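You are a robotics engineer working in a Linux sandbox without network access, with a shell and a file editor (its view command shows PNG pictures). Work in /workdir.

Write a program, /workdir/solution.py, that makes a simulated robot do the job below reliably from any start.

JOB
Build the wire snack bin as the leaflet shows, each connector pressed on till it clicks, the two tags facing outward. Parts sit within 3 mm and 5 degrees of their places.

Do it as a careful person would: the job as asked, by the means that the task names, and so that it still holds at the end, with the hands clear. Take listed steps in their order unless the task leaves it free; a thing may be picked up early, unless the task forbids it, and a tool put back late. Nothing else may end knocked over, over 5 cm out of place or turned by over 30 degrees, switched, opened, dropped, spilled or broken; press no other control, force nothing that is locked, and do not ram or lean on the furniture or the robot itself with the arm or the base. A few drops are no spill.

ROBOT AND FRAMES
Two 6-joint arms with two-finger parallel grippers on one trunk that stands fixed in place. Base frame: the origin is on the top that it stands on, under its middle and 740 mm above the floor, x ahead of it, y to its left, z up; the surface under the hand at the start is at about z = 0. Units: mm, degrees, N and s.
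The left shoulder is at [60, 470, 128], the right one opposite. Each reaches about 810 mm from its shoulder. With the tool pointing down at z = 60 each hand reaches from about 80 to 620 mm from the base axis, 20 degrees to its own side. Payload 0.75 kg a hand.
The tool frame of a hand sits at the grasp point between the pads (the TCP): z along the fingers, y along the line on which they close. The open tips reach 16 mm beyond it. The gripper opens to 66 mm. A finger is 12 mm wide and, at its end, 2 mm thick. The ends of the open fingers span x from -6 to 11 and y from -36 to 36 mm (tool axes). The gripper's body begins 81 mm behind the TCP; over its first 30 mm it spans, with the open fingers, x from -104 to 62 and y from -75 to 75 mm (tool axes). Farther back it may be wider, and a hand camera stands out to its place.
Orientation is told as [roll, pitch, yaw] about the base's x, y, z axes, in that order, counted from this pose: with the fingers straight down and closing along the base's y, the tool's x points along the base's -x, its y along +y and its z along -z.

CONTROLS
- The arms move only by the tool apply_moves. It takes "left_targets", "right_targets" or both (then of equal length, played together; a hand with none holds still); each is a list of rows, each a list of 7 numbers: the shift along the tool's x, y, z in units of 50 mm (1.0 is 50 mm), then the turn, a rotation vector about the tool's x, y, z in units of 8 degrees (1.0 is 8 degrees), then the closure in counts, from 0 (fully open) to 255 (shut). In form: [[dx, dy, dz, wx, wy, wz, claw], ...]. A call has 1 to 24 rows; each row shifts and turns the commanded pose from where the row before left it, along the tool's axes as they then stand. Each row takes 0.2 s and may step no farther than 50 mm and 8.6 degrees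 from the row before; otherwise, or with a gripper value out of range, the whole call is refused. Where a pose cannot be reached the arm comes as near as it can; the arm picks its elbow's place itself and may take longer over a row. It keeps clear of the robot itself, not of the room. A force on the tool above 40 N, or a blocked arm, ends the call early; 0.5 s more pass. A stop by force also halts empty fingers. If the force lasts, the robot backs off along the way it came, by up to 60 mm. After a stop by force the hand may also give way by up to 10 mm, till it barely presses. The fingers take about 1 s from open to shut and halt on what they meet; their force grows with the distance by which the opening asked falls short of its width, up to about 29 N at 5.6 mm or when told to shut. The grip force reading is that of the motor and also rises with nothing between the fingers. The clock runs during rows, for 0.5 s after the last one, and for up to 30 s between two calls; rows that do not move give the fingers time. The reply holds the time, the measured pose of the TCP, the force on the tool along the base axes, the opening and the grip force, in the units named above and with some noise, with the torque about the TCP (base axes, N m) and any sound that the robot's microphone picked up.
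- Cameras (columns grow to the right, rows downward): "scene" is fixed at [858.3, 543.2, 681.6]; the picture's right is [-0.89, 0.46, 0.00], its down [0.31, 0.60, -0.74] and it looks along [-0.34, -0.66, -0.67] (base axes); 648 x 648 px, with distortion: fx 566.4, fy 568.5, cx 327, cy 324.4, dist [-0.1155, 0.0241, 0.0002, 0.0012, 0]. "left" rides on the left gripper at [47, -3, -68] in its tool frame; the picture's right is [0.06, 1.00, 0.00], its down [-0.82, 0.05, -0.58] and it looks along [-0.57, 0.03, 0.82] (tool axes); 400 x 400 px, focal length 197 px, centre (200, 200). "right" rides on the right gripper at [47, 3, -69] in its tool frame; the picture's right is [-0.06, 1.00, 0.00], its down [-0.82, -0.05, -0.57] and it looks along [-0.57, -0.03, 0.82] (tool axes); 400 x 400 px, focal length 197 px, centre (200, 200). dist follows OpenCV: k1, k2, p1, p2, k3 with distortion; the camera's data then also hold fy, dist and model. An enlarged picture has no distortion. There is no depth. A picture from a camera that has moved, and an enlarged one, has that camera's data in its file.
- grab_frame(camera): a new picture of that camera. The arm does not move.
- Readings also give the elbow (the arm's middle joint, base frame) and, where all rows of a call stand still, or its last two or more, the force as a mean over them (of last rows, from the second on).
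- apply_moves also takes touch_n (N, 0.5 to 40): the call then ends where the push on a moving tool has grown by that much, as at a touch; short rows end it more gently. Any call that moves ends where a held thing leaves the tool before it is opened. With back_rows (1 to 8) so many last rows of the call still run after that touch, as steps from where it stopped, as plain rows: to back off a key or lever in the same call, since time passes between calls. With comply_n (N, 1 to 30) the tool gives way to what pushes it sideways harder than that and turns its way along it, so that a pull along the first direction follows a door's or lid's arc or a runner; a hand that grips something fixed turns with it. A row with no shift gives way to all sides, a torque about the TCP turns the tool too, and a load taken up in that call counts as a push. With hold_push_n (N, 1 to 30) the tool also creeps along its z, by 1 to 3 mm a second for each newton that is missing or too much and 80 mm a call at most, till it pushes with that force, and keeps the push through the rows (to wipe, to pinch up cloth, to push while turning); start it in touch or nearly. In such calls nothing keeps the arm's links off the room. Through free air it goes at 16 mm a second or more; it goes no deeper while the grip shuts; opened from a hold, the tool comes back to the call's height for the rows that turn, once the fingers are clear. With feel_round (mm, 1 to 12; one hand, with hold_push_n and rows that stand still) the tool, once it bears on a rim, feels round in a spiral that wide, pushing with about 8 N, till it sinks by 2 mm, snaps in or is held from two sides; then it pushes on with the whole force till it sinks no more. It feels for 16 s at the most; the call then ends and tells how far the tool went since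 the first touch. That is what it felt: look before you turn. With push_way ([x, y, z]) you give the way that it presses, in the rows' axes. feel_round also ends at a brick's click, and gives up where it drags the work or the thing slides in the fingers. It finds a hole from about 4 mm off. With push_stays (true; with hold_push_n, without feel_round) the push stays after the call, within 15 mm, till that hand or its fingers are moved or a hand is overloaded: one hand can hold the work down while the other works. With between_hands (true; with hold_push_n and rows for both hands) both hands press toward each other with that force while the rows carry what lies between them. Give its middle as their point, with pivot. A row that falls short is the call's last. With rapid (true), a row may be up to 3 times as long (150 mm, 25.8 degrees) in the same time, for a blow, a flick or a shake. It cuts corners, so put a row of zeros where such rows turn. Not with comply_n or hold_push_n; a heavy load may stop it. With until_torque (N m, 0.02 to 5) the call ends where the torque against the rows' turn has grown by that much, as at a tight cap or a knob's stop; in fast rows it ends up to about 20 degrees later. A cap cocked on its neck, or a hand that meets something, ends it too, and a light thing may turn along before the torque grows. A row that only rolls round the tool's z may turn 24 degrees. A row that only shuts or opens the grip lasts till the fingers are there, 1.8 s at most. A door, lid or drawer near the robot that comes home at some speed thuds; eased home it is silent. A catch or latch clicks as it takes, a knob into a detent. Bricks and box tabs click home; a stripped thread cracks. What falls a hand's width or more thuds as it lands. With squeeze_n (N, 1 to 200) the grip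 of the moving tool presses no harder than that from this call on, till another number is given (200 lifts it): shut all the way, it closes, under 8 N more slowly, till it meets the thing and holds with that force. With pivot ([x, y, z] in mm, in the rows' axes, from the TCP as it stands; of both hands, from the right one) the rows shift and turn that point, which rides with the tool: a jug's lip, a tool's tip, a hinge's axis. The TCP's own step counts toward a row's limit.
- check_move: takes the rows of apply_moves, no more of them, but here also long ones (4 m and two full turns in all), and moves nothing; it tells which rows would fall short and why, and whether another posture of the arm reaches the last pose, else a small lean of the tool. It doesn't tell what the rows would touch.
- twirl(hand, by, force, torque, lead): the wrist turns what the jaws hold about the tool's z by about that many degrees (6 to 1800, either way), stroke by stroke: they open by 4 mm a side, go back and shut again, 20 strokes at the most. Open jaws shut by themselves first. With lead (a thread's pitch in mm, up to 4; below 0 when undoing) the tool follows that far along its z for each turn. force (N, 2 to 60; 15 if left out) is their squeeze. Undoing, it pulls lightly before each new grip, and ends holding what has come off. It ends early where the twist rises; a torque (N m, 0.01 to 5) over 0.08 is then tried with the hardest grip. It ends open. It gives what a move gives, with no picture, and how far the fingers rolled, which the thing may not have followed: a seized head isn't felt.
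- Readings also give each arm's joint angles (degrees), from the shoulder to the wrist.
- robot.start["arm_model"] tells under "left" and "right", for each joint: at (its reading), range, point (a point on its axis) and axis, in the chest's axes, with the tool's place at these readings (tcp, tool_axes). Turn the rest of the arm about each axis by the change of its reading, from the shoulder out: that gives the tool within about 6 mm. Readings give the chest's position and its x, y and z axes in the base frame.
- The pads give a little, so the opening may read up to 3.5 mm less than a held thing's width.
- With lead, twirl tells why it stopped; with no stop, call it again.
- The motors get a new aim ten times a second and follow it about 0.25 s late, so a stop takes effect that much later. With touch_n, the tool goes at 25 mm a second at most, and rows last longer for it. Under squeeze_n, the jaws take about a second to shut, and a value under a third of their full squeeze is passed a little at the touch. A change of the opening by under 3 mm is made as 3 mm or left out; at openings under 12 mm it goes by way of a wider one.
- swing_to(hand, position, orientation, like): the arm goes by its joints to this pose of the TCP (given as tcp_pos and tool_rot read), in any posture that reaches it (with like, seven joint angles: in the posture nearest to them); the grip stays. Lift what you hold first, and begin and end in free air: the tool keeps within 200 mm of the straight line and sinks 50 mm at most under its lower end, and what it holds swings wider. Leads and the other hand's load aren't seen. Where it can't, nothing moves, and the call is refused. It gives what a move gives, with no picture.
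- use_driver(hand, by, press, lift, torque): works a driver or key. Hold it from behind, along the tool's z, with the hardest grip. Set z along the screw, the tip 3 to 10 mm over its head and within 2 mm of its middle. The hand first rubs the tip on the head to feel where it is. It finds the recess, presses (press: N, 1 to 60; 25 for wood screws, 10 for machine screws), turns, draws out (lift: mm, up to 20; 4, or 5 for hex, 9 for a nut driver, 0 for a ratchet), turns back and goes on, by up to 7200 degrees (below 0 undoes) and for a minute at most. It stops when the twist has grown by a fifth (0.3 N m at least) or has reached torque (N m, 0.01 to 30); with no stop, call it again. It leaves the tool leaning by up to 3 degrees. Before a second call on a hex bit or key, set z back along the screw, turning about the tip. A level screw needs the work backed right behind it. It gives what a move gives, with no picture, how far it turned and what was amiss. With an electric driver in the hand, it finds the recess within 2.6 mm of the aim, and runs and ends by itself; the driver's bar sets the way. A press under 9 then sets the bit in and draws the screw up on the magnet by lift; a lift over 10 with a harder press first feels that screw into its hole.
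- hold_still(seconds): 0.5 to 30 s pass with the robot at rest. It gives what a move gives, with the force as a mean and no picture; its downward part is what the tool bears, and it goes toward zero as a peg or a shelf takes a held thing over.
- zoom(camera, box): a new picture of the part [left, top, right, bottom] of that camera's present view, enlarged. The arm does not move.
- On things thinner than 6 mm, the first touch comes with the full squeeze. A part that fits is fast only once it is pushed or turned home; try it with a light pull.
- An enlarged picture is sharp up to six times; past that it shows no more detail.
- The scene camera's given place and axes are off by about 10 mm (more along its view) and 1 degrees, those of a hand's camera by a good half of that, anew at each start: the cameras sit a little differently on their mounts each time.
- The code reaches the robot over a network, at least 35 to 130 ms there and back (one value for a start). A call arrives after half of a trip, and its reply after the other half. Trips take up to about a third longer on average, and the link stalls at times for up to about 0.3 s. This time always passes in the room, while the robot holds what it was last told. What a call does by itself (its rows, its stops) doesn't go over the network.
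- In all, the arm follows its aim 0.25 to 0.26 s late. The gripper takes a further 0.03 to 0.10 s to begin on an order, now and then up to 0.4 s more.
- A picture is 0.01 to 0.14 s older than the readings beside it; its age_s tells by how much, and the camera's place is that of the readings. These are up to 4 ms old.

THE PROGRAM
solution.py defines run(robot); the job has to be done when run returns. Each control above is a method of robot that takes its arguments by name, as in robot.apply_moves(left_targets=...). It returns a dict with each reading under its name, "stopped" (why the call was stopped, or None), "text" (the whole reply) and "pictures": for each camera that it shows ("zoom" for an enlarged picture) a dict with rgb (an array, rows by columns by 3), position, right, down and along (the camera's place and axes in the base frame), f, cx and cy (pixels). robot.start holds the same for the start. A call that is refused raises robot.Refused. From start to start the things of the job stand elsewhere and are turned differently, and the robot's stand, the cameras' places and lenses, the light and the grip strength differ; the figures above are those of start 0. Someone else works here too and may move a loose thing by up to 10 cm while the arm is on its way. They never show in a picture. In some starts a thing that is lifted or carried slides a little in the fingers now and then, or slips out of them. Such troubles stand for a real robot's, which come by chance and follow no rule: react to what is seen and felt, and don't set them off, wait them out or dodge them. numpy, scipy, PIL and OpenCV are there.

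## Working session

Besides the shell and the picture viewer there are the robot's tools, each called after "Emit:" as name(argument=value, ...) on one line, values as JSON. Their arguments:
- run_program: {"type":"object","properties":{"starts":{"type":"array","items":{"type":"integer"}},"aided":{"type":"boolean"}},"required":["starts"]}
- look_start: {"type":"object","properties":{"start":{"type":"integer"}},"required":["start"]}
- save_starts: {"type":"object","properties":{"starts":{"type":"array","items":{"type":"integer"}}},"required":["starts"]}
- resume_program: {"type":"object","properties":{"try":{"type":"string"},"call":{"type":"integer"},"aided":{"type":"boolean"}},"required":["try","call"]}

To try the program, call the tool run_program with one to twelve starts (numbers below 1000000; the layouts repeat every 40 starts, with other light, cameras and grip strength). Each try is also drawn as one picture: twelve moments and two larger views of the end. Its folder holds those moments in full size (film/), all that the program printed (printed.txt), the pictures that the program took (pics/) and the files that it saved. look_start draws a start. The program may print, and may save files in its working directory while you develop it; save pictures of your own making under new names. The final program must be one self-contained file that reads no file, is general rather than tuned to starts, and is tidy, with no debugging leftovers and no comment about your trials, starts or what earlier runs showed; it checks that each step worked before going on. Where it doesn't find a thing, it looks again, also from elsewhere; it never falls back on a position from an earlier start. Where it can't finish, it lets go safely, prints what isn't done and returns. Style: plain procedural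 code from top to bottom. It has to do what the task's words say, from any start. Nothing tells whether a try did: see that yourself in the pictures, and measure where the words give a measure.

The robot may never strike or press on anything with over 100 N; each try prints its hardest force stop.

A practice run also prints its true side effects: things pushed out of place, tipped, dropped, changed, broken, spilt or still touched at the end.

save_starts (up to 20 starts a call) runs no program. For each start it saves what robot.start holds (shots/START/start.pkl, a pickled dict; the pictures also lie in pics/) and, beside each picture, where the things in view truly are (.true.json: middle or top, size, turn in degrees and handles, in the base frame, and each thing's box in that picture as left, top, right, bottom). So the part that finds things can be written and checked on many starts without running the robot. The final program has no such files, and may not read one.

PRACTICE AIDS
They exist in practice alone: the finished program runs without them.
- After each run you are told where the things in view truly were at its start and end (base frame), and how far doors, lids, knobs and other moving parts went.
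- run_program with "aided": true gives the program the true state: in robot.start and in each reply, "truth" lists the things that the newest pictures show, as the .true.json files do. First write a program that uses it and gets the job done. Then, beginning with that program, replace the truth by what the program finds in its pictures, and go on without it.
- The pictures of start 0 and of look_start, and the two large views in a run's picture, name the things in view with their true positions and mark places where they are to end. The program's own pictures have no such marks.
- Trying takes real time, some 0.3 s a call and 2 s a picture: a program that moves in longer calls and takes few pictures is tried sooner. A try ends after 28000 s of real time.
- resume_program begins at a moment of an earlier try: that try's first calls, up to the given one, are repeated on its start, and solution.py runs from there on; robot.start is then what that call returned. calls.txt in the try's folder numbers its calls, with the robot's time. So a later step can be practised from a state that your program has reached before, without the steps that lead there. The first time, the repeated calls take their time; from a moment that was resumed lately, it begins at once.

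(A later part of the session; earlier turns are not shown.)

```bash
cd /workdir && cat src/b_parts.py src/c_arm.py
```

```text
# ------------------------------------------------------------------ the things on the table
# A shape has solids (to keep clear of), wires (dark lines: two ends and a radius), marks (points on
# wires and edges that pictures are matched to) and balls (its bulk while it is carried).

AT, ALONG, FACE_A, FACE_B, RADIUS, OUTLINE = slice(0, 3), slice(3, 6), slice(6, 9), slice(9, 12), 12, 13
BOARD_TOP = 9.0
FEET = [(x, y) for x in (-125.0, 0.0, 125.0) for y in (-62.5, 62.5)]


def solid(centre, half, is_round=False, opaque=True, R=np.eye(3)):
    return SimpleNamespace(pose=pose(R, centre), half=np.array(half, float), is_round=is_round, opaque=opaque)


def moved_wires(T, wires):
    return np.hstack([carry(T, wires[:, :3]), carry(T, wires[:, 3:6]), wires[:, 6:]])


def moved_marks(T, marks):
    turned = (marks[:, 3:12].reshape(-1, 3) @ T[:3, :3].T).reshape(-1, 9)
    return np.hstack([carry(T, marks[:, AT]), turned, marks[:, 12:]])


def wire_marks(wires):
    shares = [(cell + part) / 5 for cell in range(5) for part in (0.33, 0.67)]
    return [[*(w[:3] + share * (w[3:6] - w[:3])), *unit(w[3:6] - w[:3]), *[0] * 6, w[6], 0]
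            for w in wires for share in shares]


def box_marks(box, spacing, outline=False):
    marks = []
    for axis, a, b in itertools.product(range(3), (-1, 1), (-1, 1)):
        along, first, second = np.roll(np.eye(3), -axis, axis=0)
        count = math.ceil(2 * box.half[axis] / spacing)
        for share in (np.arange(count) + 0.5) * 2 / count - 1:
            point = box.pose[:3, 3] + box.half * (share * along + a * first + b * second)
            marks.append([*point, *along, *(a * first), *(b * second), 0, outline])
    return marks


def connector_marks():
    marks = []
    for angle in np.arange(0, 360, 7.5):
        out, around, _ = about(2, angle).T
        marks.append([*(17.7 * out + 9.7 * EZ), *around, *EZ, *out, 0, 0])
        if 20 < angle % 90 < 70:
            marks.append([*(18 * out - 10 * EZ), *around, *-EZ, *out, 0, 0])
        marks += [[*(18 * out + z * EZ), *EZ, *about(2, angle - 3.75)[:, 0], *about(2, angle + 3.75)[:, 0], 0, 1]
                  for z in (-7, -3.5, 0, 3.5, 7)]
        if angle % 90 == 0:
            marks += [[*(17.85 * out + y * around + z * EZ), *EZ, *out, *out, 0, 0]
                      for y in (-2.3, 2.3) for z in (-4, -2, 0, 2, 3.5)]
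            marks += [[*(18 * out + y * around + 5 * EZ), *around, *out, *out, 0, 0] for y in (-0.8, 0.8)]
    return marks


def shape(solids, wires=np.zeros((0, 7)), marks=(), balls=(), alike=(np.eye(4),)):
    """`alike` lists the turns that leave the shape as it is."""
    return SimpleNamespace(solids=solids, wires=wires, marks=np.array(wire_marks(wires) + list(marks), float),
                           balls=np.array(balls, float), alike=np.array(alike))


def make_shapes():
    lines = np.linspace(-56, 56, 6)
    grid = np.array([[*ends, 2 if abs(at) > 50 else 1] for at in lines
                     for ends in ((at, 0, -56, at, 0, 56), (-56, 0, at, 56, 0, at))], float)
    fine = np.linspace(-56, 56, 21)
    grid_balls = [(x, 0, z, 2) for i, x in enumerate(fine) for k, z in enumerate(fine)
                  if i % 20 == 0 or k % 20 == 0 or i % 4 == k % 4 == 0]
    floor = np.vstack([moved_wires(pose(about(0, 90), (x, 0, 2)), grid) for x in (-62.5, 62.5)])
    leaning = pose(about(1, -30.5), (0, 0, 1))
    panels = np.array([(0, y, low, 0, y, low + 130, 0.4) for y in np.linspace(-202, 202, 5) for low in (7, 137)]
                      + [(0, y, z, 0, y + 202, z, 0.4) for y in (-202, 0) for z in (7, 137, 267)], float)
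    board = solid((0, 0, BOARD_TOP / 2), (128, 88.5, BOARD_TOP / 2))
    fins = [solid((-98, y, 27.5), (2, 26.5, 18.5)) for y in (-45, 45)]
    rack = solid((0, 0, BOARD_TOP / 2), (139.5, 75, BOARD_TOP / 2))
    tag = [solid((0, 0, 15.5), (22, 5.5, 5.5)), solid((0, -4, -5.5), (22, 1.5, 15.5)), solid((0, 4, 2), (22, 1.5, 8))]
    tag_balls = [(x, y, z, 1.5) for x in np.linspace(-20.5, 20.5, 7)
                 for y, low in ((-4, -19.5), (4, -4.5)) for z in np.linspace(low, 19.5, 6)]
    rim = [(*about(2, angle)[:2, 0] * 15, z, 3) for angle in range(0, 360, 20) for z in (-7, 0, 7)]
    return {
        "grid": shape([solid(ORIGIN, (58, 2, 58), opaque=False)], grid, balls=grid_balls,
                      alike=[spin(1, a) @ spin(2, b) for a in (0, 90, 180, 270) for b in (0, 180)]),
        "floor": shape([solid((0, 0, 2), (121, 58, 2), opaque=False)]
                       + [solid((x, y, 10), (18, 18, 10), is_round=True) for x, y in FEET], floor,
                       balls=[(x, y, 19, 18) for x in np.linspace(-125, 125, 11) for y in (-62.5, -21, 21, 62.5)]),
        "connector": shape([solid(ORIGIN, (18, 18, 10), is_round=True)], marks=connector_marks(),
                           balls=rim + [(0, 0, 0, 10)], alike=spin(2, (0, 90, 180, 270))),
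        "tag": shape(tag, marks=[mark for box in tag for mark in box_marks(box, 4, True)], balls=tag_balls),
        "rack": shape([rack] + [solid((0, y, 19), (135, 7, 10)) for y in (-56, 56)], marks=box_marks(rack, 25)),
        "board": shape([board] + fins, marks=box_marks(board, 16) + box_marks(fins[0], 14) + box_marks(fins[1], 14)),
        "leaflet": shape([solid(carry(leaning, (-25, 0, 148)), (25, 211, 150), R=leaning[:3, :3]),
                          solid((-135, 0, 55), (60, 211, 55))], moved_wires(leaning, panels)),
    }


SHAPES = make_shapes()
RACK_SLOTS = [pose(about(2, 90), (37.0 * place, 0, 67)) for place in range(-3, 4)]

# The places of the parts in the floor's frame, in the leaflet's order; the front is toward -y.
GRID_SEATS = ([shift(x, 62.5, 63) for x in (-62.5, 62.5)] + [pose(about(2, 90), (x, 0, 63)) for x in (0, -125, 125)]
              + [shift(x, -62.5, 63) for x in (-62.5, 62.5)])
CONNECTOR_SEATS = [shift(x, y, 116) for x, y in FEET]
TAG_SEATS = {"sweet": shift(-62.5, -62.5, 111), "salty": shift(62.5, -62.5, 111)}


def new_thing(kind, T, word=None, base=None):
    """`base` is the thing that it is fitted to and moves with, `word` is what a tag says."""
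    return SimpleNamespace(kind=kind, shape=SHAPES[kind], pose=T, word=word, base=base, seat=None)


def move_thing(room, thing, T):
    change = T @ inverse(thing.pose)
    for part in room.things:
        if part.base is thing:
            part.pose = change @ part.pose
    thing.pose = T


def others(room, *things):
    return [thing for thing in room.things if all(thing is not left_out for left_out in things)]


def solids_of(things, opaque_only=False):
    """The things' solids as arrays: inverse poses, half sizes, roundness."""
    listed = [(thing.pose @ s.pose, s.half, s.is_round) for thing in things for s in thing.shape.solids
              if s.opaque or not opaque_only] + [(shift(z=-50), (2000, 2000, 50 - 3 * opaque_only), False)]
    poses, halves, is_round = map(np.array, zip(*listed))
    return inverse(poses), halves, is_round


def distance_to(solids, points):
    """Distance of each point from the nearest solid; the table is one of them."""
    inverses, halves, is_round = solids
    flat = points.reshape(-1, 3)
    local = np.abs(carry(inverses, flat))
    local[is_round, :, 0], local[is_round, :, 1] = length(local[is_round, :, :2]), 0
    beyond = local - halves[:, None]
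    inside = np.minimum(np.maximum(np.maximum(beyond[..., 0], beyond[..., 1]), beyond[..., 2]), 0)
    beyond = np.maximum(beyond, 0)
    return (np.sqrt(np.einsum("spk,spk->sp", beyond, beyond)) + inside).min(axis=0).reshape(points.shape[:-1])

# ------------------------------------------------------------------ moving the arms
# arm.q holds the true joint angles (reading plus calibrated offset), arm.aim the angles commanded.

STIFFNESS = np.radians([130.0, 250.0, 230.0, 70.0, 70.0, 70.0])  # N m for a degree
FULL_OPENING = 66.0


class Setback(Exception):
    """A step did not work; the text says what was amiss."""


def read_pose(reply, side):
    turned = Rotation.from_euler("xyz", reply[side + "_tool_rot"], degrees=True)
    return pose(turned.as_matrix() @ TOOL_DOWN, reply[side + "_tcp_pos"])


def camera_pose(picture):
    u, _, vt = np.linalg.svd(np.array([picture["right"], picture["down"], picture["along"]], float).T)
    return pose(u @ vt, picture["position"])


def new_arm(start, side):
    tool = read_pose(start, side)
    mount = inverse(tool) @ camera_pose(start["pictures"][side])
    read = joints_for(side, tool, np.delete(start[side + "_joint angles"], 2))
    return SimpleNamespace(side=side, offset=np.zeros(6), q=read, tool=tool, aim=read, slack=np.zeros(6),
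                           told_mount=mount, mount=mount, opening=FULL_OPENING, width=FULL_OPENING,
                           force=np.zeros(3), held=None, grip=None)


def take_in(room, reply):
    """Notes a reply's readings; what a hand holds goes with it."""
    for side, arm in room.arms.items():
        like = np.delete(reply[side + "_joint angles"], 2)
        read = joints_for(side, read_pose(reply, side), like)
        if not np.abs(read - like).max() < 3:
            read = like
        arm.q = read + arm.offset
        arm.tool = forward(side, arm.q)
        arm.width = reply[side + "_gripper_width"]
        arm.force = np.array(reply.get(side + "_mean force", reply[side + "_ft_force"]))
        if arm.held is not None:
            arm.held.pose = arm.tool @ arm.grip
    room.clicks += any(sound in reply["text"].lower() for sound in ("snap", "click"))


def give(side, q):
    """How far each joint sags under the arm's weight, and how far friction lets it lag, in degrees."""
    sag = 0.0028 * np.linalg.norm((chain(side, q)[1][3] - SHOULDER[side])[:2])
    return np.array([0, sag, 0.45, 0, 0, 0]), np.array([0.15, 0.25 + 0.5 * sag, 0.27, 0.1, 0.15, 0.12])


def aim_for(arm, q, slack):
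    sag, lag = give(arm.side, q)
    return q - arm.offset - sag + slack * lag


def strain(arm):
    """The part of the command that neither sag nor friction accounts for."""
    return arm.aim - aim_for(arm, arm.q, arm.slack)


def resync(room, arm):
    """Makes the robot's commanded pose and ours the same again, where the arm now stands."""
    arm.aim, arm.slack = aim_for(arm, arm.q, 0), np.zeros(6)
    T = forward(arm.side, arm.aim)
    angles = Rotation.from_matrix(T[:3, :3] @ TOOL_DOWN).as_euler("xyz", degrees=True)
    try:
        take_in(room, room.robot.swing_to(hand=arm.side, position=T[:3, 3].tolist(), orientation=angles.tolist(),
                                          like=np.insert(arm.aim, 2, 0).tolist()))
    except room.robot.Refused:
        arm.aim = arm.q - arm.offset


def play(room, arm, aims, rest=1):
    """Sends the command through a list of joint angles, then lets `rest` rows pass."""
    claw = float(round(255 * (1 - arm.opening / FULL_OPENING)))
    rows, before, start = [], arm.q, arm.aim
    for aim in aims:
        last = forward(arm.side, arm.aim)
        far, wide = apart(last, forward(arm.side, aim))
        count = math.ceil(max(far / 38, wide / 7.5, np.abs(aim - arm.aim).max() / 8, 0.5))
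        for q in np.linspace(arm.aim, aim, count + 1)[1:]:
            T = forward(arm.side, q)
            step = step_of(inverse(last) @ T)
            rows.append([*(step[:3] / 50).tolist(), *(np.degrees(step[3:]) / 8).tolist(), claw])
            last = T
        arm.aim = aim
    rows += [[0.0] * 6 + [claw]] * rest
    for first in range(0, len(rows), 24):
        reply = room.robot.apply_moves(**{arm.side + "_targets": rows[first:first + 24]})
        take_in(room, reply)
        if reply["stopped"]:
            resync(room, arm)
            raise Setback(f"the {arm.side} arm was stopped: {reply['stopped']}")
    taken_up = (arm.aim - start) - (arm.q - before)
    arm.slack = np.clip(arm.slack + taken_up / give(arm.side, arm.q)[1], -1, 1)


def follow(room, arm, path, keep=1.0, rest=1):
    """Leads the arm through true joint angles, making up for sag and friction.
    With keep = 1 the error that is left over from the last move is made up for as well."""
    extra, slack, last, aims = keep * strain(arm), arm.slack, arm.q, []
    for q in path:
        way = q - last
        slack = slack + (np.sign(way) - slack) * np.minimum(np.abs(way) / 0.08, np.where(np.abs(way) > 1, 1, 0.75))
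        aims.append(aim_for(arm, q, slack) + extra)
        last = q
    before = arm.q
    play(room, arm, aims, rest)
    arm.slack = np.where(np.abs(arm.q - before) > 0.5, slack, arm.slack)


def line_to(arm, T):
    """Joint angles along the straight line from the tool's pose to T."""
    far, wide = apart(arm.tool, T)
    count = math.ceil(max(far / 20, wide / 6, 0.5))
    path = [joints_for(arm.side, blend(arm.tool, T, (i + 1) / count), arm.q) for i in range(count)]
    if np.isnan(path).any():
        raise Setback(f"the {arm.side} arm cannot reach that far")
    return path


def glide(room, arm, T, rest=1):
    path = line_to(arm, T)
    follow(room, arm, path, keep=1.0 if len(path) < 3 else 0.0, rest=rest)


def miss(arm, T, point):
    """From where the tool-frame `point` is to where it would be with the tool at T."""
    return carry(T, point) - carry(arm.tool, point)


def settle(room, arm, T, way, point=(0, 0, 0), across=0.6, along=2.0, tries=7):
    """Corrects the pose till the tool-frame `point` is within `across` mm of the line through its goal."""
    for _ in range(tries):
        off = miss(arm, T, point)
        if np.linalg.norm(np.cross(off, way)) < across and abs(off @ way) < along and apart(arm.tool, T)[1] < 0.6:
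            return
        glide(room, arm, T)


def stretch(arm, since):
    """How far (base axes, mm) the command has run ahead of the tool since the strain was `since`."""
    return jacobian(arm.side, arm.q)[:3] @ np.radians(strain(arm) - since)


def ease_to(room, arm, T, way, point=(0, 0, 0), step=3.0, near=0.7, limit=9.0):
    """Goes to T along `way` in short, corrected steps, till it is there or held up; gives the mm still to go."""
    free = strain(arm)
    for _ in range(int(miss(arm, T, point) @ way / step) + 9):
        left = miss(arm, T, point) @ way
        if left < near or np.linalg.norm(stretch(arm, free)) > limit:
            break
        glide(room, arm, shift(*(-way * max(left - step, 0))) @ T)
    return miss(arm, T, point) @ way


def relax(room, arm):
    """Takes the push off whatever the tool bears on."""
    play(room, arm, [aim_for(arm, arm.q, 0)])
    arm.slack = np.zeros(6)


def push(room, arm, T, force):
    """One step toward pushing with `force` (base axes, N), the tool turned as in T."""
    J = jacobian(arm.side, arm.q)
    lacking = force + arm.force
    lacking *= min(1.0, 5.0 / max(np.linalg.norm(lacking), 1e-6))
    twist = np.concatenate([np.zeros(3), turn_vector(T[:3, :3] @ arm.tool[:3, :3].T)])
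    change = J[:3].T @ lacking / 1000 / STIFFNESS + 0.7 * np.degrees(np.linalg.solve(J, twist))
    play(room, arm, [arm.aim + change], rest=2)


def set_fingers(room, arm, opening):
    rows = 2 + math.ceil(abs(opening - arm.width) / 13)
    arm.opening = opening
    play(room, arm, [], rest=rows)
```

```bash
cd /workdir && cat src/d_see.py tmp/lib.py tmp/s0.py exp/devlog.py
```

```text
# ------------------------------------------------------------------ pictures

TURNS = 12  # directions in which lines are looked for
RESTING = (15, 15, 0.6, 0.2, 0.2, 8)  # doubt (mm, degrees) about the pose of a thing that stands on the table
LOOSE = (15, 15, 15, 15, 15, 15)


def new_view(room, camera, picture):
    """A picture with its camera's true pose, and the robot as it stood in it."""
    rgb = cv2.GaussianBlur(picture["rgb"].astype(np.float32), (0, 0), 0.7)
    told = camera_pose(picture)
    if camera == "scene":
        T = told @ room.scene_error
    else:
        T = room.arms[camera].tool @ room.arms[camera].mount
    robot = np.vstack([arm_balls(side, arm.q, hand_balls(arm.width)) for side, arm in room.arms.items()])
    robot = robot[length(robot[:, :3] - T[:3, 3]) > robot[:, 3] + 8]
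    return SimpleNamespace(camera=camera, rgb=rgb, logs=np.log(rgb + 12), gray=np.log(rgb.mean(axis=2) + 12),
                           pose=T, f=picture["f"], centre=np.array([picture["cx"], picture["cy"]]) - 0.5,
                           size=len(rgb), robot=robot, white=room.white[camera], maps={})


def project(view, points):
    """Pixels of base-frame points, and how many pixels a mm spans there."""
    local = carry(inverse(view.pose), points)
    scale = view.f / np.maximum(local[..., 2], 1.0)
    return view.centre + local[..., :2] * scale[..., None], scale


def sample(image, pixels):
    return cv2.remap(image, pixels.astype(np.float32), None, cv2.INTER_LINEAR, borderMode=cv2.BORDER_REPLICATE)


def in_sight(eye, points, solids, balls):
    """Which of the points no solid and no ball hides from the eye."""
    inverses, halves, is_round = solids
    halves = halves[:, None] - 0.6
    start = carry(inverses, eye)[:, None]
    ray = carry(inverses, points) - start + 1e-7
    near, far = (-np.sign(ray) * halves - start) / ray, (np.sign(ray) * halves - start) / ray
    a, b = (ray[..., :2] ** 2).sum(-1), (ray[..., :2] * start[..., :2]).sum(-1)
    root = np.sqrt(np.maximum(b * b - a * ((start[..., :2] ** 2).sum(-1) - halves[..., 0] ** 2), 0))
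    near[is_round, :, :2], far[is_round, :, :2] = ((-b - root) / a)[is_round, :, None], ((-b + root) / a)[is_round, :, None]
    far_off = length(points - eye)
    blocked = (np.maximum(near.max(-1), 0) < np.minimum(far.min(-1), 1 - 1.5 / far_off) - 1e-6).any(axis=0)
    to_ball = balls[:, :3] - eye
    ahead = np.clip(to_ball @ unit(points - eye).T, 0, None)
    aside = (to_ball ** 2).sum(-1)[:, None] - ahead ** 2
    return ~blocked & ~((aside < (balls[:, 3:] + 1.5) ** 2) & (ahead < far_off)).any(axis=0)


def facing(eye, marks):
    """Which marks face the eye; marks of an outline count only where they are one."""
    toward = unit(eye - marks[:, AT])
    a, b = (marks[:, FACE_A] * toward).sum(1), (marks[:, FACE_B] * toward).sum(1)
    flat = (marks[:, FACE_A] == marks[:, FACE_B]).all(axis=1)
    edge = np.where(marks[:, OUTLINE] > 0, a * b < 0, np.maximum(a, b) > np.where(flat, 0.3, 0.05))
    return (edge | (marks[:, RADIUS] > 0)) & (np.abs((marks[:, ALONG] * toward).sum(1)) < 0.95)


def visible(view, marks, solids):
    pixels, _ = project(view, marks[:, AT])
    eye = view.pose[:3, 3]
    shown = facing(eye, marks) & (pixels > 4).all(axis=1) & (pixels < view.size - 5).all(axis=1)
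    shown &= (marks[:, AT] - eye) @ view.pose[:3, 2] > 25
    if shown.any():
        shown[shown] = in_sight(eye, marks[shown, AT], solids, view.robot)
    return shown


def unmistakable(view, marks, wires, reach):
    """Which marks have no other wire within the reach of the search."""
    wires = wires[(carry(inverse(view.pose), wires[:, :6].reshape(-1, 3))[:, 2] > 20).reshape(-1, 2).all(axis=1)]
    pixels, scale = project(view, marks[:, AT])
    along = unit(project(view, marks[:, AT] + marks[:, ALONG])[0] - pixels)
    (first, first_scale), (last, last_scale) = project(view, wires[:, :3]), project(view, wires[:, 3:6])
    way = unit(last - first)
    ahead = pixels @ way.T - (first * way).sum(1)
    aside = np.abs(pixels @ (way[:, ::-1] * [1, -1]).T - (first * way[:, ::-1] * [1, -1]).sum(1))
    gap = np.hypot(aside, ahead - np.clip(ahead, 0, length(last - first)))
    gap -= wires[:, 6] * (first_scale + last_scale) / 2 + 1
    needed = np.where(np.abs(along @ way.T) > 0.8, ((marks[:, RADIUS] + 0.6 * reach) * scale)[:, None], 0.5)
    return (gap < needed).sum(axis=1) <= (marks[:, RADIUS] > 0)


def tint(view, word):
    """How much each pixel has the colour of that tag; above 0.5 it is the tag's."""
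    if word not in view.maps:
        red, green, blue = np.moveaxis(view.rgb / view.white, 2, 0)
        if word == "sweet":
            strength = (red + blue - 2 * green) / (0.3 + 0.7 * red) / 0.4
        else:
            strength = 0.5 + ((green - blue) / (0.6 + 0.4 * green) - 0.25) / 0.16
        view.maps[word] = np.clip(strength, 0, 1).astype(np.float32)
    return view.maps[word]


def measure(view, marks, reach, word):
    """Looks across each mark for its wire or edge. Gives the pixels found, the directions across and which count."""
    pixels, scale = project(view, marks[:, AT])
    along = unit(project(view, marks[:, AT] + marks[:, ALONG])[0] - pixels)
    across = along[:, ::-1] * [1, -1]
    outward = project(view, marks[:, AT] + marks[:, FACE_A] + marks[:, FACE_B])[0] - pixels
    across *= np.where((across * outward).sum(1) < 0, -1, 1)[:, None]
    shares = np.linspace(-1, 1, 25)
    span = np.maximum(reach * scale, 1.5)[:, None]
    gap = np.maximum(np.maximum(0.2 * scale, 0.8)[:, None], span / 12)

    def rise(image, offset):
        line = pixels[:, None] + across[:, None] * (span * shares + offset)[..., None]
        beside, step = (along * np.maximum(0.6 * scale, 1)[:, None])[:, None], (across * gap)[:, None]
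        return sum(sample(image, line + k * beside + step) - sample(image, line + k * beside - step)
                   for k in (-1, 0, 1)) / 3

    if word:
        strength = np.maximum(-rise(tint(view, word), 0), 0) / 3
    else:
        half = np.maximum(marks[:, RADIUS] * scale, 1.0)[:, None]
        dark = np.sqrt(np.maximum(-rise(view.gray, -half), 0) * np.maximum(rise(view.gray, half), 0))
        strength = np.where(marks[:, RADIUS, None] > 0, dark, length(rise(view.logs, 0)) / 1.7)
    best = np.argmax(np.sqrt(strength) * np.exp(-0.4 * shares ** 2), axis=1)
    rows, peak = np.arange(len(best)), np.clip(best, 1, len(shares) - 2)
    for _ in range(3):
        peak = np.clip(peak + np.argmax([strength[rows, peak + k] for k in (-1, 0, 1)], axis=0) - 1, 1, len(shares) - 2)
    before, top, after = (strength[rows, peak + k] for k in (-1, 0, 1))
    fraction = np.clip(0.5 * (before - after) / np.minimum(before - 2 * top + after, -1e-9), -1, 1)
    found = pixels + across * span * (shares[peak] + fraction / 12)[:, None]
    return found, across, (top > 0.045) & (top >= before) & (top >= after)


def marks_of(room, thing, apart_from=()):
    """The marks of a thing and of the grids fitted to it, in its own frame."""
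    parts = [part for part in others(room, *apart_from) if part.base is thing and part.kind == "grid"]
    return np.vstack([thing.shape.marks] + [moved_marks(inverse(thing.pose) @ part.pose, part.shape.marks)
                                            for part in parts])


def observe(room, views, things, marks, reach):
    """What each view shows of each thing's marks."""
    scene = others(room, *things) + list(things)
    solids = solids_of(scene, opaque_only=True)
    wires = np.vstack([moved_wires(thing.pose, thing.shape.wires) for thing in scene])
    sightings = []
    for (v, view), (t, thing) in itertools.product(enumerate(views), enumerate(things)):
        placed = moved_marks(thing.pose, marks[t])
        shown = visible(view, placed, solids)
        if shown.any():
            shown[shown] = unmistakable(view, placed[shown], wires, reach)
        if shown.any():
            found, across, counts = measure(view, placed[shown], reach, thing.word)
            sightings.append(SimpleNamespace(view=v, thing=t, points=marks[t][shown, AT], found=found,
                                             across=across, counts=counts))
    return sightings


def fit(room, views, things, doubts, reaches=(4, 2, 1), anchor=None):
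    """Moves the things till their marks lie on what the views show. The camera `anchor` is taken as
    exact, the others may be slightly off. Gives for each thing how many marks show and which share fits."""
    marks = [marks_of(room, thing, things) for thing in things]
    views = [SimpleNamespace(**vars(view)) for view in views]
    stands = {}
    stand = [stands.setdefault(view.pose.tobytes(), (len(things) + len(stands), view))[0] for view in views]
    view_doubts = [(0.05,) * 3 + (0.01,) * 3 if anchor in (None, view.camera) and len(stands) == 1
                   else (0.25,) * 3 + (0.04,) * 3 if view.camera == anchor else (1.0,) * 3 + (0.1,) * 3
                   for _, view in stands.values()]
    stiffness = ((np.array(list(doubts) + view_doubts) * TO_RADIANS) ** -2).ravel()
    first_poses = [thing.pose for thing in things] + [view.pose for _, view in stands.values()]
    steps = np.zeros((len(first_poses), 6))
    for reach in reaches:
        sightings = observe(room, views, things, marks, reach)
        for _ in range(4):
            H, b = np.diag(stiffness), -stiffness * steps.ravel()
            for seen in sightings:
                view, M = views[seen.view], inverse(views[seen.view].pose) @ things[seen.thing].pose
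                local = carry(M, seen.points)
                scale = view.f / local[:, 2]
                error = ((seen.found - view.centre - local[:, :2] * scale[:, None]) * seen.across).sum(1)
                pull = np.c_[seen.across, -(seen.across * local[:, :2]).sum(1) / local[:, 2]] * scale[:, None]
                own = pull @ M[:3, :3]
                J = np.c_[own, np.cross(seen.points, own), -pull, -np.cross(local, pull)]
                weight = seen.counts / (1 + (error / np.maximum(0.45 * reach * scale, 0.6)) ** 2) ** 2
                weight /= np.maximum(0.4, 0.3 * scale) ** 2
                at = np.r_[6 * seen.thing + np.arange(6), 6 * stand[seen.view] + np.arange(6)]
                H[np.ix_(at, at)] += J.T @ (J * weight[:, None])
                b[at] += J.T @ (weight * error)
                seen.fits = seen.counts & (np.abs(error) < np.maximum(0.55 * scale, 0.7))
            steps += np.linalg.solve(H, b).reshape(-1, 6)
            for t, thing in sorted(enumerate(things), key=lambda pair: pair[1].base is not None):
                move_thing(room, thing, first_poses[t] @ nudge(steps[t]))
            for v, view in enumerate(views):
                view.pose = first_poses[stand[v]] @ nudge(steps[stand[v]])
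    fits = [np.concatenate([[]] + [seen.fits for seen in sightings if seen.thing == t]) for t in range(len(things))]
    return [(len(each), each.sum() / max(len(each), 1)) for each in fits]


# ------------------------------------------------------------------ searching a picture


def line_maps(view, wires, scale):
    """For each direction, how strongly a dark wire (or else an edge) runs through or near each pixel."""
    key = (wires, round(2 * math.log2(scale)))
    if key not in view.maps:
        blur = max((1.2 if wires else 0.7) * scale, 0.6)
        image = cv2.GaussianBlur(view.gray if wires else view.logs, (0, 0), blur)
        orders = ((2, 0), (1, 1), (0, 2)) if wires else ((1, 0), (0, 1))
        slopes = [cv2.Sobel(image, cv2.CV_32F, *order) for order in orders]
        power = []
        for angle in np.arange(TURNS) * math.pi / TURNS:
            x, y = -math.sin(angle), math.cos(angle)
            if wires:
                power.append((x * x * slopes[0] + 2 * x * y * slopes[1] + y * y * slopes[2]) * (blur ** 2 + 1) / 0.5)
            else:
                power.append(np.sqrt(cv2.transform((x * slopes[0] + y * slopes[1]) ** 2, np.ones((1, 3))))
                             * math.hypot(blur, 1) / 1.6)
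        maps = []
        for k in range(TURNS):
            lines = np.clip(power[k] - np.abs(power[k - TURNS // 2]), 0, 1)
            lines = cv2.GaussianBlur(lines, (0, 0), max(scale, 0.7))
            maps.append((lines - 0.7 * cv2.blur(lines, (int(20 * scale) | 1,) * 2)).astype(np.float16))
        view.maps[key] = np.array(maps)
    return view.maps[key]


def line_strength(view, maps, points, directions):
    pixels, _ = project(view, points)
    way = np.round(bearing(project(view, points + directions)[0] - pixels) * TURNS / 180).astype(int) % TURNS
    inside = ((pixels > 0) & (pixels < view.size - 1)).all(axis=-1)
    column, row = np.moveaxis(np.clip(np.round(pixels), 0, view.size - 1).astype(int), -1, 0)
    return maps[way, row, column].astype(np.float32) * inside


def best_pose(room, views, thing, poses):
    """The one among nearby poses at which the thing's marks meet the most lines."""
    solids = solids_of(others(room, thing), opaque_only=True)
    total = np.zeros(len(poses))
    for view in views:
        marks = thing.shape.marks[visible(view, moved_marks(thing.pose, thing.shape.marks), solids)]
        if len(marks):
            maps = line_maps(view, bool(marks[0, RADIUS] > 0), project(view, thing.pose[:3, 3])[1])
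            directions = marks[:, ALONG] @ np.swapaxes(poses[:, :3, :3], 1, 2)
            total += line_strength(view, maps, carry(poses, marks[:, AT]), directions).sum(axis=1)
    return poses[np.argmax(total)]


def sweep(view, marks, stances, middle, half, step, count=1, spacing=30):
    """Slides the marks, in each of the given stances, over a part of the table; gives the best poses."""
    cells = np.ceil(np.array(half) / step).astype(int)
    pad = math.ceil(length(marks[:, AT]).max() / step) + 1
    x, y = (middle[i] + step * np.arange(-cells[i] - pad, cells[i] + pad + 1) for i in range(2))
    table = np.stack([*np.meshgrid(x, y, indexing="ij"), np.zeros((len(x), len(y)))], axis=-1)
    scale = project(view, np.array([middle[0], middle[1], 0]))[1]
    layers, scores = {}, []
    for stance in stances:
        placed = moved_marks(stance, marks)
        placed = placed[facing(view.pose[:3, 3] - [middle[0], middle[1], 0], placed)]
        heights = np.round(placed[:, 2] / step).astype(int)
        ways = np.round(placed[:, ALONG] * np.where(placed[:, ALONG] @ [1, 0.01, 3] < 0, -4, 4)[:, None]).astype(int)
        total = np.zeros(2 * cells + 1, np.float32)
        for (i, k), height, way, radius in zip(np.round(placed[:, :2] / step).astype(int) + pad, heights, ways,
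                                               placed[:, RADIUS]):
            key = (bool(radius > 0), height, *way)
            if key not in layers:
                layers[key] = line_strength(view, line_maps(view, key[0], scale), table + height * step * EZ, way / 4)
            total += layers[key][i:i + total.shape[0], k:k + total.shape[1]]
        scores.append(total / max(len(placed), 1))
    scores, found = np.array(scores), []
    spots = table[pad:-pad, pad:-pad]
    for _ in range(count):
        stance, i, k = np.unravel_index(np.argmax(scores), scores.shape)
        found.append((float(scores[stance, i, k]), shift(*spots[i, k]) @ stances[stance]))
        scores[:, length(spots - spots[i, k]) < spacing] = -1
    return found
import pickle,sys,glob,json,time,os
sys.path.insert(0,'/workdir/tmp'); from mont import mont
for _f in sorted(glob.glob('/workdir/src/*.py')): exec(compile(open(_f).read(),_f,'exec'))
np.set_printoptions(precision=1,suppress=True,linewidth=160)
def brief(T): return np.round(np.r_[T[:3,3],Rotation.from_matrix(T[:3,:3]).as_euler('xyz',degrees=True)],1)
def log(*a): print(*a)
def load_pic(f):
    j=json.load(open(f[:-4]+'.json')); j['rgb']=cv2.imread(f)[:,:,::-1].copy(); return j
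def load_run(run):
    L=pickle.load(open(run+'/log.pkl','rb'))
    files=sorted(glob.glob(run+'/pics/*.png'),key=lambda f:int(f.split('/')[-1].split('_')[0]))
    idx=[i for i,l in enumerate(L) if i and l[2]['pictures']]
    return L,dict(zip(idx,files[len(files)-len(idx):]))
def fake_room(start):
    room=SimpleNamespace(robot=None,arms={s:new_arm(start,s) for s in SIDES},clicks=0,things=[],scene_error=np.eye(4),white={c:np.array([200.,200,200]) for c in('scene','left','right')})
    take_in(room,start); return room
def draw(room,view,things,k=1,all_marks=False):
    im=cv2.resize(np.clip(view.rgb[:,:,::-1],0,255).astype(np.uint8),None,fx=k,fy=k,interpolation=cv2.INTER_CUBIC)
    solids=solids_of(others(room,*things)+list(things),True)
    for t in things:
        m=moved_marks(t.pose,marks_of(room,t)); m=m[visible(view,m,solids)]
        for a,b in zip(project(view,m[:,AT]-m[:,ALONG])[0],project(view,m[:,AT]+m[:,ALONG])[0]):
            cv2.line(im,tuple((((a+.5)*k-.5)*16).astype(int)),tuple((((b+.5)*k-.5)*16).astype(int)),(0,255,0),1,cv2.LINE_AA,4)
    return im
exec(open('tmp/lib.py').read())
ims=[]
def resid(room,views,thing):
    # mean offset (mm) of each straight edge group, to check the sizes
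    m=thing.shape.marks; out={}
    for seen in observe(room,views,[thing],[m],2.5):
        v=views[seen.view]; P=carry(thing.pose,seen.points); uv,sc=project(v,P); e=((seen.found-uv)*seen.across).sum(1)
        for p,ee,ac,s_,c,Pw,u in zip(seen.points,e,seen.across,sc,seen.counts,P,uv):
            if not c: continue
            mk=m[np.argmin(length(m[:,:3]-p)+0)]; d=np.abs(mk[3:6]).argmax(); ax=1 if d==0 else 0
            if thing.kind=='leaflet': ax=1 if d!=1 else 2
            dirv=np.eye(3)[ax] if ax<2 else about(1,-30.5)[:,2]
            g=(project(v,Pw+thing.pose[:3,:3]@dirv)[0]-u)@ac
            key=(ax,round(p[ax],1),round(p[2]) if thing.kind!='leaflet' and d!=2 else 0)
            if abs(g)>.3*s_: out.setdefault(key,[]).append(ee/g)
    return {k:round(float(np.median(x)),1) for k,x in sorted(out.items()) if len(x)>4}
for s in (2,8,9,10,11,17):
    L,F=load_run(f'runs/014_start{s}'); room=fake_room(L[0][2]); take_in(room,L[4][2]); tr=L[0][2]['truth']
    V=[new_view(room,'scene',load_pic(F[i])) for i in range(6,11)]; v=V[0]; t0=time.time()
    sc,T=sweep(v,SHAPES['floor'].marks[::2],spin(2,np.arange(0,180,2.)),(490,30),(190,300),2.5)[0]; fl=new_thing('floor',T); room.things.append(fl)
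    r=fit(room,[v,V[1]],[fl],[(30,30,30,2,2,8)],(5,3,2,1)); t=[t for t in tr if 'floor' in t['name']][0]; print(s,'floor',round(sc,2),r,brief(fl.pose))
    yaw=bearing(fl.pose[:3,0]); yaw+=(t['yaw']-yaw+90)%180-90; G=pose(about(2,yaw),[*t['centre'][:2],0]); room.scene_error=inverse(v.pose)@G@inverse(fl.pose)@v.pose; fl.pose=G
    V=[new_view(room,'scene',load_pic(F[i])) for i in range(6,11)]; v=V[0]
    rk=new_thing('rack',np.eye(4)); room.things+=[rk]+[new_thing('grid',S,base=rk) for S in RACK_SLOTS]; t0=time.time()
    m=marks_of(room,rk); m=m[(m[:,2]>70)&(m[:,RADIUS]>1.5)|(m[:,RADIUS]==0)&(m[:,2]>8)]
    C=sweep(v,m,spin(2,np.arange(-45,45,2.)),(500,-240),(150,230),2.5,2); move_thing(room,rk,C[0][1])
    r=fit(room,[v,V[2]],[rk],[RESTING],(3,2,1)); t=[t for t in tr if 'wire grid' in t['name']][3]; print('   rack',[round(c[0],2) for c in C],r,brief(rk.pose),t['centre'],t['yaw'],resid(room,[V[2]],rk))
    C=sweep(V[4],SHAPES['leaflet'].marks,spin(2,np.arange(-40,40,1.)),(300,30),(130,300),2.5,3); lf=new_thing('leaflet',C[0][1]); room.things.append(lf)
    r=fit(room,[V[4]],[lf],[(15,15,2,.3,2,5)],(6,3,1.5)); print('   leaf',[round(c[0],2) for c in C],r,brief(lf.pose),resid(room,[V[4]],lf))
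    m=SHAPES['board'].marks
    sc,T=sweep(v,m[m[:,2]>8],spin(2,np.arange(-45,45,2.)),(500,300),(150,230),2.5)[0]; bd=new_thing('board',T); room.things.append(bd)
    r=fit(room,[V[3]],[bd],[RESTING]); print('   board',round(sc,2),r,brief(bd.pose),resid(room,[V[3]],bd))
    m=SHAPES['connector'].marks; m=m[(m[:,FACE_A]!=m[:,FACE_B]).any(1)]
    C=sweep(V[3],m,[shift(z=19)],bd.pose[:2,3],(200,200),1.5,9); print('   conn',[round(c[0],2) for c in C])
    cs=[new_thing('connector',c[1]) for c in C[:6]]; room.things+=cs
    ims.append(draw(room,v,[fl,rk,lf,bd]+cs))
mont(ims,3,480)

# ---- development logging
import pickle, time as _time, os as _os
LOG = []
_logf = open('log.txt', 'w')
_t0 = _time.time()
def _fmt(x):
    if isinstance(x, np.ndarray): return np.round(x, 1).tolist() if x.dtype.kind == 'f' else x.tolist()
    if isinstance(x, (float, np.floating)): return round(float(x), 2)
    if isinstance(x, (list, tuple)): return [_fmt(y) for y in x]
    return x
def log(*a):
    print(f'[{len(LOG)-1}|{_time.time()-_t0:.0f}|{_time.process_time():.0f}]', *[_fmt(x) for x in a], file=_logf, flush=True)
def brief(T):
    return np.round(np.r_[T[:3, 3], Rotation.from_matrix(T[:3, :3]).as_euler('xyz', degrees=True)], 1)
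class Logged:
    def __init__(self, robot):
        self.r = robot; self.start = robot.start; self.Refused = robot.Refused
        LOG.append(('start', {}, self.strip(robot.start)))
    def strip(self, r):
        d = {k: v for k, v in r.items() if k != 'pictures'}
        d['pictures'] = {c: {k: v for k, v in p.items() if k != 'rgb'} for c, p in r.get('pictures', {}).items()}
        return d
    def __getattr__(self, name):
        f = getattr(self.r, name)
        def call(**k):
            try: r = f(**k)
            except self.Refused as e:
                log('REFUSED', name, str(e)); raise
            LOG.append((name, k, self.strip(r)))
            if name not in ('zoom', 'grab_frame'):
                x = [l for l in r['text'].split('\n') if l and not l.startswith(('time', 'left_', 'right_', 'chest', 'left joints allow', 'right joints allow'))]
                if x: log('  TEXT', name, x)
            return r
        return call
def save_log():
    pickle.dump(LOG, open('log.pkl', 'wb'))
```

```bash
cd /workdir && cat exp/mini2.py exp/e7.py exp/e8.py exp/e9.py tmp/mont.py; cat tmp/k1.py tmp/k2.py; ls runs/014_start2 runs/014_start2/pics; python3 -c "
import json
for t in json.load(open('shots/2/pics/000_scene.true.json')): print(t)
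" | head -40
```

```text
def tool(p, head, tilt, spin=0):
    return pose(about_z(head) @ about_y(-tilt) @ TOOL_DOWN @ about_z(spin), p)
def goj(room, arm, T):
    q = joints_for(arm.side, T, arm.q); follow(room, arm, [q], keep=0)
def zoom_at(room, side, P, half):
    arm = room.arms[side]
    c = carry(inverse(arm.tool @ arm.mount), P); u = 200 + 197 * c[:2] / c[2]; h = max(34, 197 * half / np.linalg.norm(c))
    u = np.clip(u, h, 400 - h)
    return room.robot.zoom(camera=side, box=[int(u[0] - h), int(u[1] - h), int(u[0] + h), int(u[1] + h)])
def look_pose(arm, P, head, down, dist):
    R = about_z(head) @ about_y(-(90 - down - 35)) @ TOOL_DOWN
    C = R @ arm.mount[:3, :3]
    return pose(R, np.array(P) - C[:, 2] * dist - R @ arm.mount[:3, 3])
def zoom_scene(room, P, half):
    robot = room.robot
    p = robot.start['pictures']['scene']; d = np.array(P) - p['position']
    x, y, z = d @ p['right'], d @ p['down'], d @ p['along']; x, y = x / z, y / z; s = 1 + p['dist'][0] * (x * x + y * y)
    u = np.array([p['cx'] + p['f'] * x * s, p['cy'] + p['fy'] * y * s]); h = min(324, max(54, p["f"] * half / z)); u = np.clip(u, h, 648 - h)
    return robot.zoom(camera='scene', box=[int(u[0] - h), int(u[1] - h), int(u[0] + h), int(u[1] + h)])
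def truth(r, name, P=None): return [(t['centre'], t['yaw'], t['tilt']) for t in r.get('truth', []) if name in t['name'] and (P is None or np.linalg.norm(np.array(t['centre']) - P) < 45)]
def begin18(robot):
    robot = Logged(robot)
    room = SimpleNamespace(robot=robot, arms={s: new_arm(robot.start, s) for s in SIDES}, clicks=0)
    room.arms['right'].offset = np.array([-0.23, -0.07, 0.15, 0.66, 0.0, -3.5])
    room.arms['left'].offset = np.array([-1.14, 0.01, -0.2, 3.23, -0.86, 0.])
    take_in(room, robot.start)
    return room
def resume18(robot, openings):
    st = robot.start
    if 'left' not in st.get('pictures', {}):
        st['pictures'] = {c: robot.grab_frame(camera=c)['pictures'][c] for c in ('left', 'right', 'scene')}
    room = begin18(robot)
    for s, o in openings.items(): room.arms[s].opening = o
    for a in room.arms.values(): resync(room, a)
    return room
def down(room, A, H, low, n=14, step=2.5):
    free = strain(A)
    for i in range(n):
        left = -miss(A, H, low)[2]
        glide(room, A, shift(z=max(left - step, -1)) @ H, rest=2); log('down', miss(A, H, low), apart(A.tool, H)[1], stretch(A, free)[2], A.force)
        if np.linalg.norm(stretch(A, free)) > 8 or -miss(A, H, low)[2] < 0.3: break

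def run(robot):
    room = resume18(robot, {'right': 0}); L, R = room.arms['left'], room.arms['right']
    try:
        B = pose(about_z(-113.6), [513.9, -7.2, 0])
        G = tool([413, -270, 122.3], 87, 40)
        grip = inverse(G) @ pose(about_z(87), [413, -270, 123]); low = carry(grip, [0, 0, -114])
        W = carry(B, [-62.5, -62.5, 119]); H = pose(about_z(66.4), W) @ inverse(grip)
        goj(room, L, tool([400, 330, 260], -30, 0))
        goj(room, R, shift(x=60, y=-20, z=70) @ tool([413, -270, 190], 87, 40)); goj(room, R, shift(x=40, y=-100, z=60) @ H)
        glide(room, R, shift(z=40) @ H); glide(room, R, shift(z=20) @ H); settle(room, R, shift(z=20) @ H, -EZ, low)
        down(room, R, H, low)
        relax(room, R); set_fingers(room, R, 22); glide(room, R, R.tool @ shift(z=-50)); glide(room, R, shift(z=40) @ R.tool); goj(room, R, tool([400, -300, 260], 30, 0))
        r = zoom_scene(room, W - [0, 0, 50], 170); log(truth(r, 'grid')[-2:], truth(r, 'floor'))
        C = pose(about_z(140), [505, 270, 19]); G = tool([505, 270, 20], 5, 30) @ shift(z=-10); L.opening = 52
        goj(room, L, shift(z=120) @ G); glide(room, L, shift(z=30) @ G); settle(room, L, shift(z=30) @ G, -EZ)
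        log('ease', ease_to(room, L, G, -EZ, step=8), miss(L, G, np.zeros(3)))
        set_fingers(room, L, 0); log('grip', L.width, miss(L, G, np.zeros(3))); grip = inverse(L.tool) @ C
        room.robot.grab_frame(camera='left')
        glide(room, L, shift(z=170) @ G); room.robot.grab_frame(camera='left'); r = zoom_scene(room, carry(L.tool, grip[:3, 3]), 60); log(brief(L.tool @ grip), truth(r, 'connector', carry(L.tool, grip[:3, 3])))
        W = carry(B, [0, -62.5, 116]); H = pose(about_z(66.4), W) @ inverse(grip); low = grip[:3, 3]
        goj(room, L, shift(z=60) @ H); glide(room, L, shift(z=20) @ H); settle(room, L, shift(z=20) @ H, -EZ, low)
        r = zoom_scene(room, W, 60); log(brief(L.tool @ grip), truth(r, 'connector', W))
        down(room, L, H, low, step=2)
        r = zoom_scene(room, W, 60); log(brief(L.tool @ grip), truth(r, 'connector', W))
        for f in (8, 12, 16, 20, 24, 28, 32):
            push(room, L, H, -f * EZ); log('push', f, miss(L, H, low), apart(L.tool, H)[1], L.force, room.clicks)
            if room.clicks: break
        r = zoom_scene(room, W, 60); log(brief(L.tool @ grip), truth(r, 'connector', W))
        relax(room, L); set_fingers(room, L, 50); glide(room, L, shift(z=50) @ L.tool)
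        r = zoom_scene(room, W, 60); log(truth(r, 'connector', W))
    finally:
        save_log()

def run(robot):
    room = resume18(robot, {'left': 50, 'right': 22}); L, R = room.arms['left'], room.arms['right']
    try:
        B = pose(about_z(-113.6), [513.9, -7.6, 0])
        W = carry(B, [0, -62.5, 127]); tip = np.array([6., 0, 16])
        H = tool(W, -50, 30) @ shift(*-tip)
        set_fingers(room, L, 0); glide(room, L, shift(z=15) @ H); settle(room, L, shift(z=8) @ H, -EZ, tip)
        down(room, L, shift(z=-5) @ H, tip, step=2.5)
        zoom_scene(room, W, 60)
        for f in (8, 10, 12, 14, 16, 18, 20, 23, 26, 29, 32, 35):
            push(room, L, H, -f * EZ); log('push', f, miss(L, H, tip), apart(L.tool, H)[1], L.force, room.clicks)
            if room.clicks: break
        r = zoom_scene(room, W, 60); log(truth(r, 'connector', W))
        relax(room, L); glide(room, L, shift(z=60) @ L.tool)
        r = zoom_scene(room, W, 60); log(truth(r, 'connector', W))
        # tag
        C = pose(about_z(90), [375, 264, 36]); G = tool([375, 264, 51], -90, 40) @ shift(z=-8); L.opening = 26
        goj(room, L, shift(z=150) @ G); glide(room, L, shift(z=30) @ G); settle(room, L, shift(z=25) @ G, -EZ)
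        log('ease', ease_to(room, L, G, -EZ, step=8), miss(L, G, np.zeros(3)))
        set_fingers(room, L, 0); log('grip', L.width, miss(L, G, np.zeros(3))); grip = inverse(L.tool) @ C; low = grip[:3, 3]
        ease_to(room, L, shift(z=32) @ L.tool, EZ, step=8); glide(room, L, shift(z=170) @ G); room.robot.grab_frame(camera='left')
        r = zoom_scene(room, carry(L.tool, low), 50); log(brief(L.tool @ grip), truth(r, 'tag', carry(L.tool, low)))
        W = carry(B, [-62.5, -62.5, 121 + 11 - 21]); H = pose(about_z(66.4), W) @ inverse(grip)
        goj(room, L, shift(z=55, y=40) @ H); glide(room, L, shift(z=36) @ H); settle(room, L, shift(z=36) @ H, -EZ, low)
        r = zoom_scene(room, W, 60); log(brief(L.tool @ grip), truth(r, 'tag', W + [0, 0, 30]))
        down(room, L, shift(z=-4) @ H, low, n=22, step=3)
        r = zoom_scene(room, W, 60); log(brief(L.tool @ grip), truth(r, 'tag', W))
        relax(room, L); set_fingers(room, L, 26); glide(room, L, L.tool @ shift(z=-60))
        r = zoom_scene(room, W, 60); log(truth(r, 'tag', W))
        goj(room, L, tool([400, 330, 260], -30, 0))
        # slide the floor by a bare foot
        foot = pose(p=[125, 62.5, 0]); F = B @ foot; G = tool(carry(F, [0, 0, 11]), 21.4, 25) @ shift(z=-10); R.opening = 52; log(brief(G))
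        goj(room, R, shift(z=200) @ G); glide(room, R, shift(z=30) @ G); settle(room, R, shift(z=30) @ G, -EZ)
        log('ease', ease_to(room, R, G, -EZ, step=8), miss(R, G, np.zeros(3)))
        set_fingers(room, R, 0); log('grip', R.width); grip = inverse(R.tool) @ B
        B2 = pose(about_z(-75), [450, 40, 0])
        for k in range(1, 11):
            glide(room, R, blend(B, B2, k / 10) @ inverse(grip)); log('slide', brief(R.tool @ grip), R.force)
        relax(room, R); set_fingers(room, R, 52); glide(room, R, shift(z=60) @ R.tool)
        r = zoom_scene(room, B2[:3, 3], 200); log(truth(r, 'floor'))
    finally:
        save_log()

def run(robot):
    robot = Logged(robot)
    room = SimpleNamespace(robot=robot, arms={s: new_arm(robot.start, s) for s in SIDES}, clicks=0)
    try:
        for a in room.arms.values():
            resync(room, a); p = a.tool[:3, 3].copy(); d = p - SHOULDER[a.side]; h = math.degrees(math.atan2(d[1], d[0])); p[2] = 340
            log(a.q, brief(a.tool))
            q = joints_for(a.side, tool(p, h, 35), a.q)
            mid = q.copy(); mid[5] = a.q[5]
            park = joints_for(a.side, tool([300, -SIGN[a.side] * 560, 300], -SIGN[a.side] * 20, 10)); log(q, park)
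            follow(room, a, [mid, park], keep=0)
        r = robot.grab_frame(camera='scene')
        tr = robot.start['truth']
        def at(n): return np.mean([t['centre'] for t in tr if n in t['name']], 0)
        for P, half in (([450, 0, 50], 520), (at('floor'), 190), (at('wire grid'), 190), (at('connector'), 230), ([230, at('floor')[1], 130], 330)):
            r = zoom_scene(room, P, half); p = r['pictures']['zoom']; log(LOG[-1][1], p['f'], p['cx'], p['cy'], p['along'])
        p = robot.start['pictures']['scene']; log({k: v for k, v in p.items() if k != 'rgb'})
    finally:
        save_log()
import cv2, numpy as np, sys, glob
def mont(files, cols, size=400, out='tmp/a.png', label=True):
    ims=[]
    for f in files:
        im=cv2.imread(f) if isinstance(f,str) else f
        im=cv2.resize(im,(size,size),interpolation=cv2.INTER_AREA if im.shape[0]>size else cv2.INTER_CUBIC)
        if label and isinstance(f,str): cv2.putText(im,f.split('/')[-1][:-4],(5,18),0,.6,(0,0,255),2)
        ims.append(im)
    while len(ims)%cols: ims.append(np.zeros_like(ims[0]))
    cv2.imwrite(out,np.vstack([np.hstack(ims[i:i+cols]) for i in range(0,len(ims),cols)]))
if __name__=='__main__':
    d=sys.argv[1]; cols=int(sys.argv[2]); size=int(sys.argv[3])
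    import os; os.path.exists('tmp/a.png') and os.remove('tmp/a.png'); mont([f for i in sys.argv[4:] for f in sorted(glob.glob(f'{d}/pics/{int(i):03d}_*.png'))],cols,size)
exec(open('tmp/k0.py').read().split('for run in')[0])
for run in sys.argv[1:]:
  O=pickle.load(open(run+'/fits.pkl','rb'))
  for side in SIDES:
    D=[o for o in O if o['side']==side]
    Ts=[read_pose(o['r'],side) for o in D]
    mounts=np.array([step_of(inverse(T)@o['C']) for T,o in zip(Ts,D)]); mount=nudge(mounts.mean(0))
    true=[o['F']@inverse(o['M']) for o in D]
    for src,TT in (('tcp',Ts),('cam',[o['C']@inverse(mount) for o in D])):
      Q=np.array([joints_for(side,T) for T in TT]); G=np.array([gravity(side,q) for q in Q])
      for mask in ((1,0),(1,1)):
        def res(x,prior=True):
            out=[]
            for q,g,C in zip(Q,G,true):
                T=forward(side,q+mask[0]*x[:6]+mask[1]*x[6:12]*g)@nudge(x[18:24]*[1,1,1,.01745,.01745,.01745])@mount
                e=step_of(inverse(T)@nudge([x[24],x[25],x[26],0,0,0])@D[0]['F']@pose(about_z(x[27]))@inverse(D[0]['F'])@C); e[3:]=np.degrees(e[3:])*4; out.append(e)
            return np.r_[np.ravel(out),x*np.r_[[.05]*18,[.02]*6,.6,.6,.1,.6]] if prior else np.array(out)*[1,1,1,.25,.25,.25]
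        x=least_squares(res,np.zeros(28),loss='soft_l1',f_scale=.3).x; r=res(x,False); bad=np.abs(r).max(1)>2
        print(run[-7:],side,src,mask,'res',r[~bad].std(0).round(3).tolist(),'bad',[(D[i]['i'],int(D[i]['n'])) for i in np.where(bad)[0]])
    print('     off',x[:6],'grav',x[6:12],'mount',x[18:24],'floor',x[24:])
    print('   nominal mount',mounts.mean(0)[:3],np.degrees(mounts.mean(0)[3:]))
exec(open('tmp/k0.py').read().split('for run in')[0])
rows=[]
for run,lo in (('runs/006_start18',4),('runs/007_start18',12)):
    L=pickle.load(open(run+'/log.pkl','rb')); s='right'
    for name,k,r in L[lo:]:
        if name=='apply_moves' and 'right_targets' in k and r.get('cmd') is not None and 'right_mean force' in r:
            q=joints_for(s,read_pose(r,s)); qc=joints_for(s,r['cmd'])
            if q is None or qc is None: continue
            J=jacobian(s,q); J[:3]/=1000; tau=J.T@np.r_[r['right_mean force'],r['right_wrist_torque']]
            rows.append(np.r_[np.radians(q-qc),tau,gravity(s,q)])
A=np.array(rows); print(len(A))
for j in range(6):
    X=np.c_[A[:,6+j],A[:,12+j],np.ones(len(A))]; x=np.linalg.lstsq(X,A[:,j],rcond=None)[0]
    print(j,'K',1/x[0],'sag deg/Nm',np.degrees(x[1]),'const',np.degrees(x[2]),'res',np.degrees((X@x-A[:,j]).std()),'tau range',A[:,6+j].min(),A[:,6+j].max(),'g',A[:,12+j].min(),A[:,12+j].max())
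print(np.c_[np.degrees(A[-26:-2:2,:6]),A[-26:-2:2,6:12]])
runs/014_start2:
calls.txt
film
film.png
log.pkl
log.txt
pics
printed.txt
solution.py

runs/014_start2/pics:
000_left.json
000_left.png
000_right.json
000_right.png
000_scene.json
000_scene.png
006_scene.json
006_scene.png
007_zoom.json
007_zoom.png
008_zoom.json
008_zoom.png
009_zoom.json
009_zoom.png
010_zoom.json
010_zoom.png
011_zoom.json
011_zoom.png
time_s
things
```

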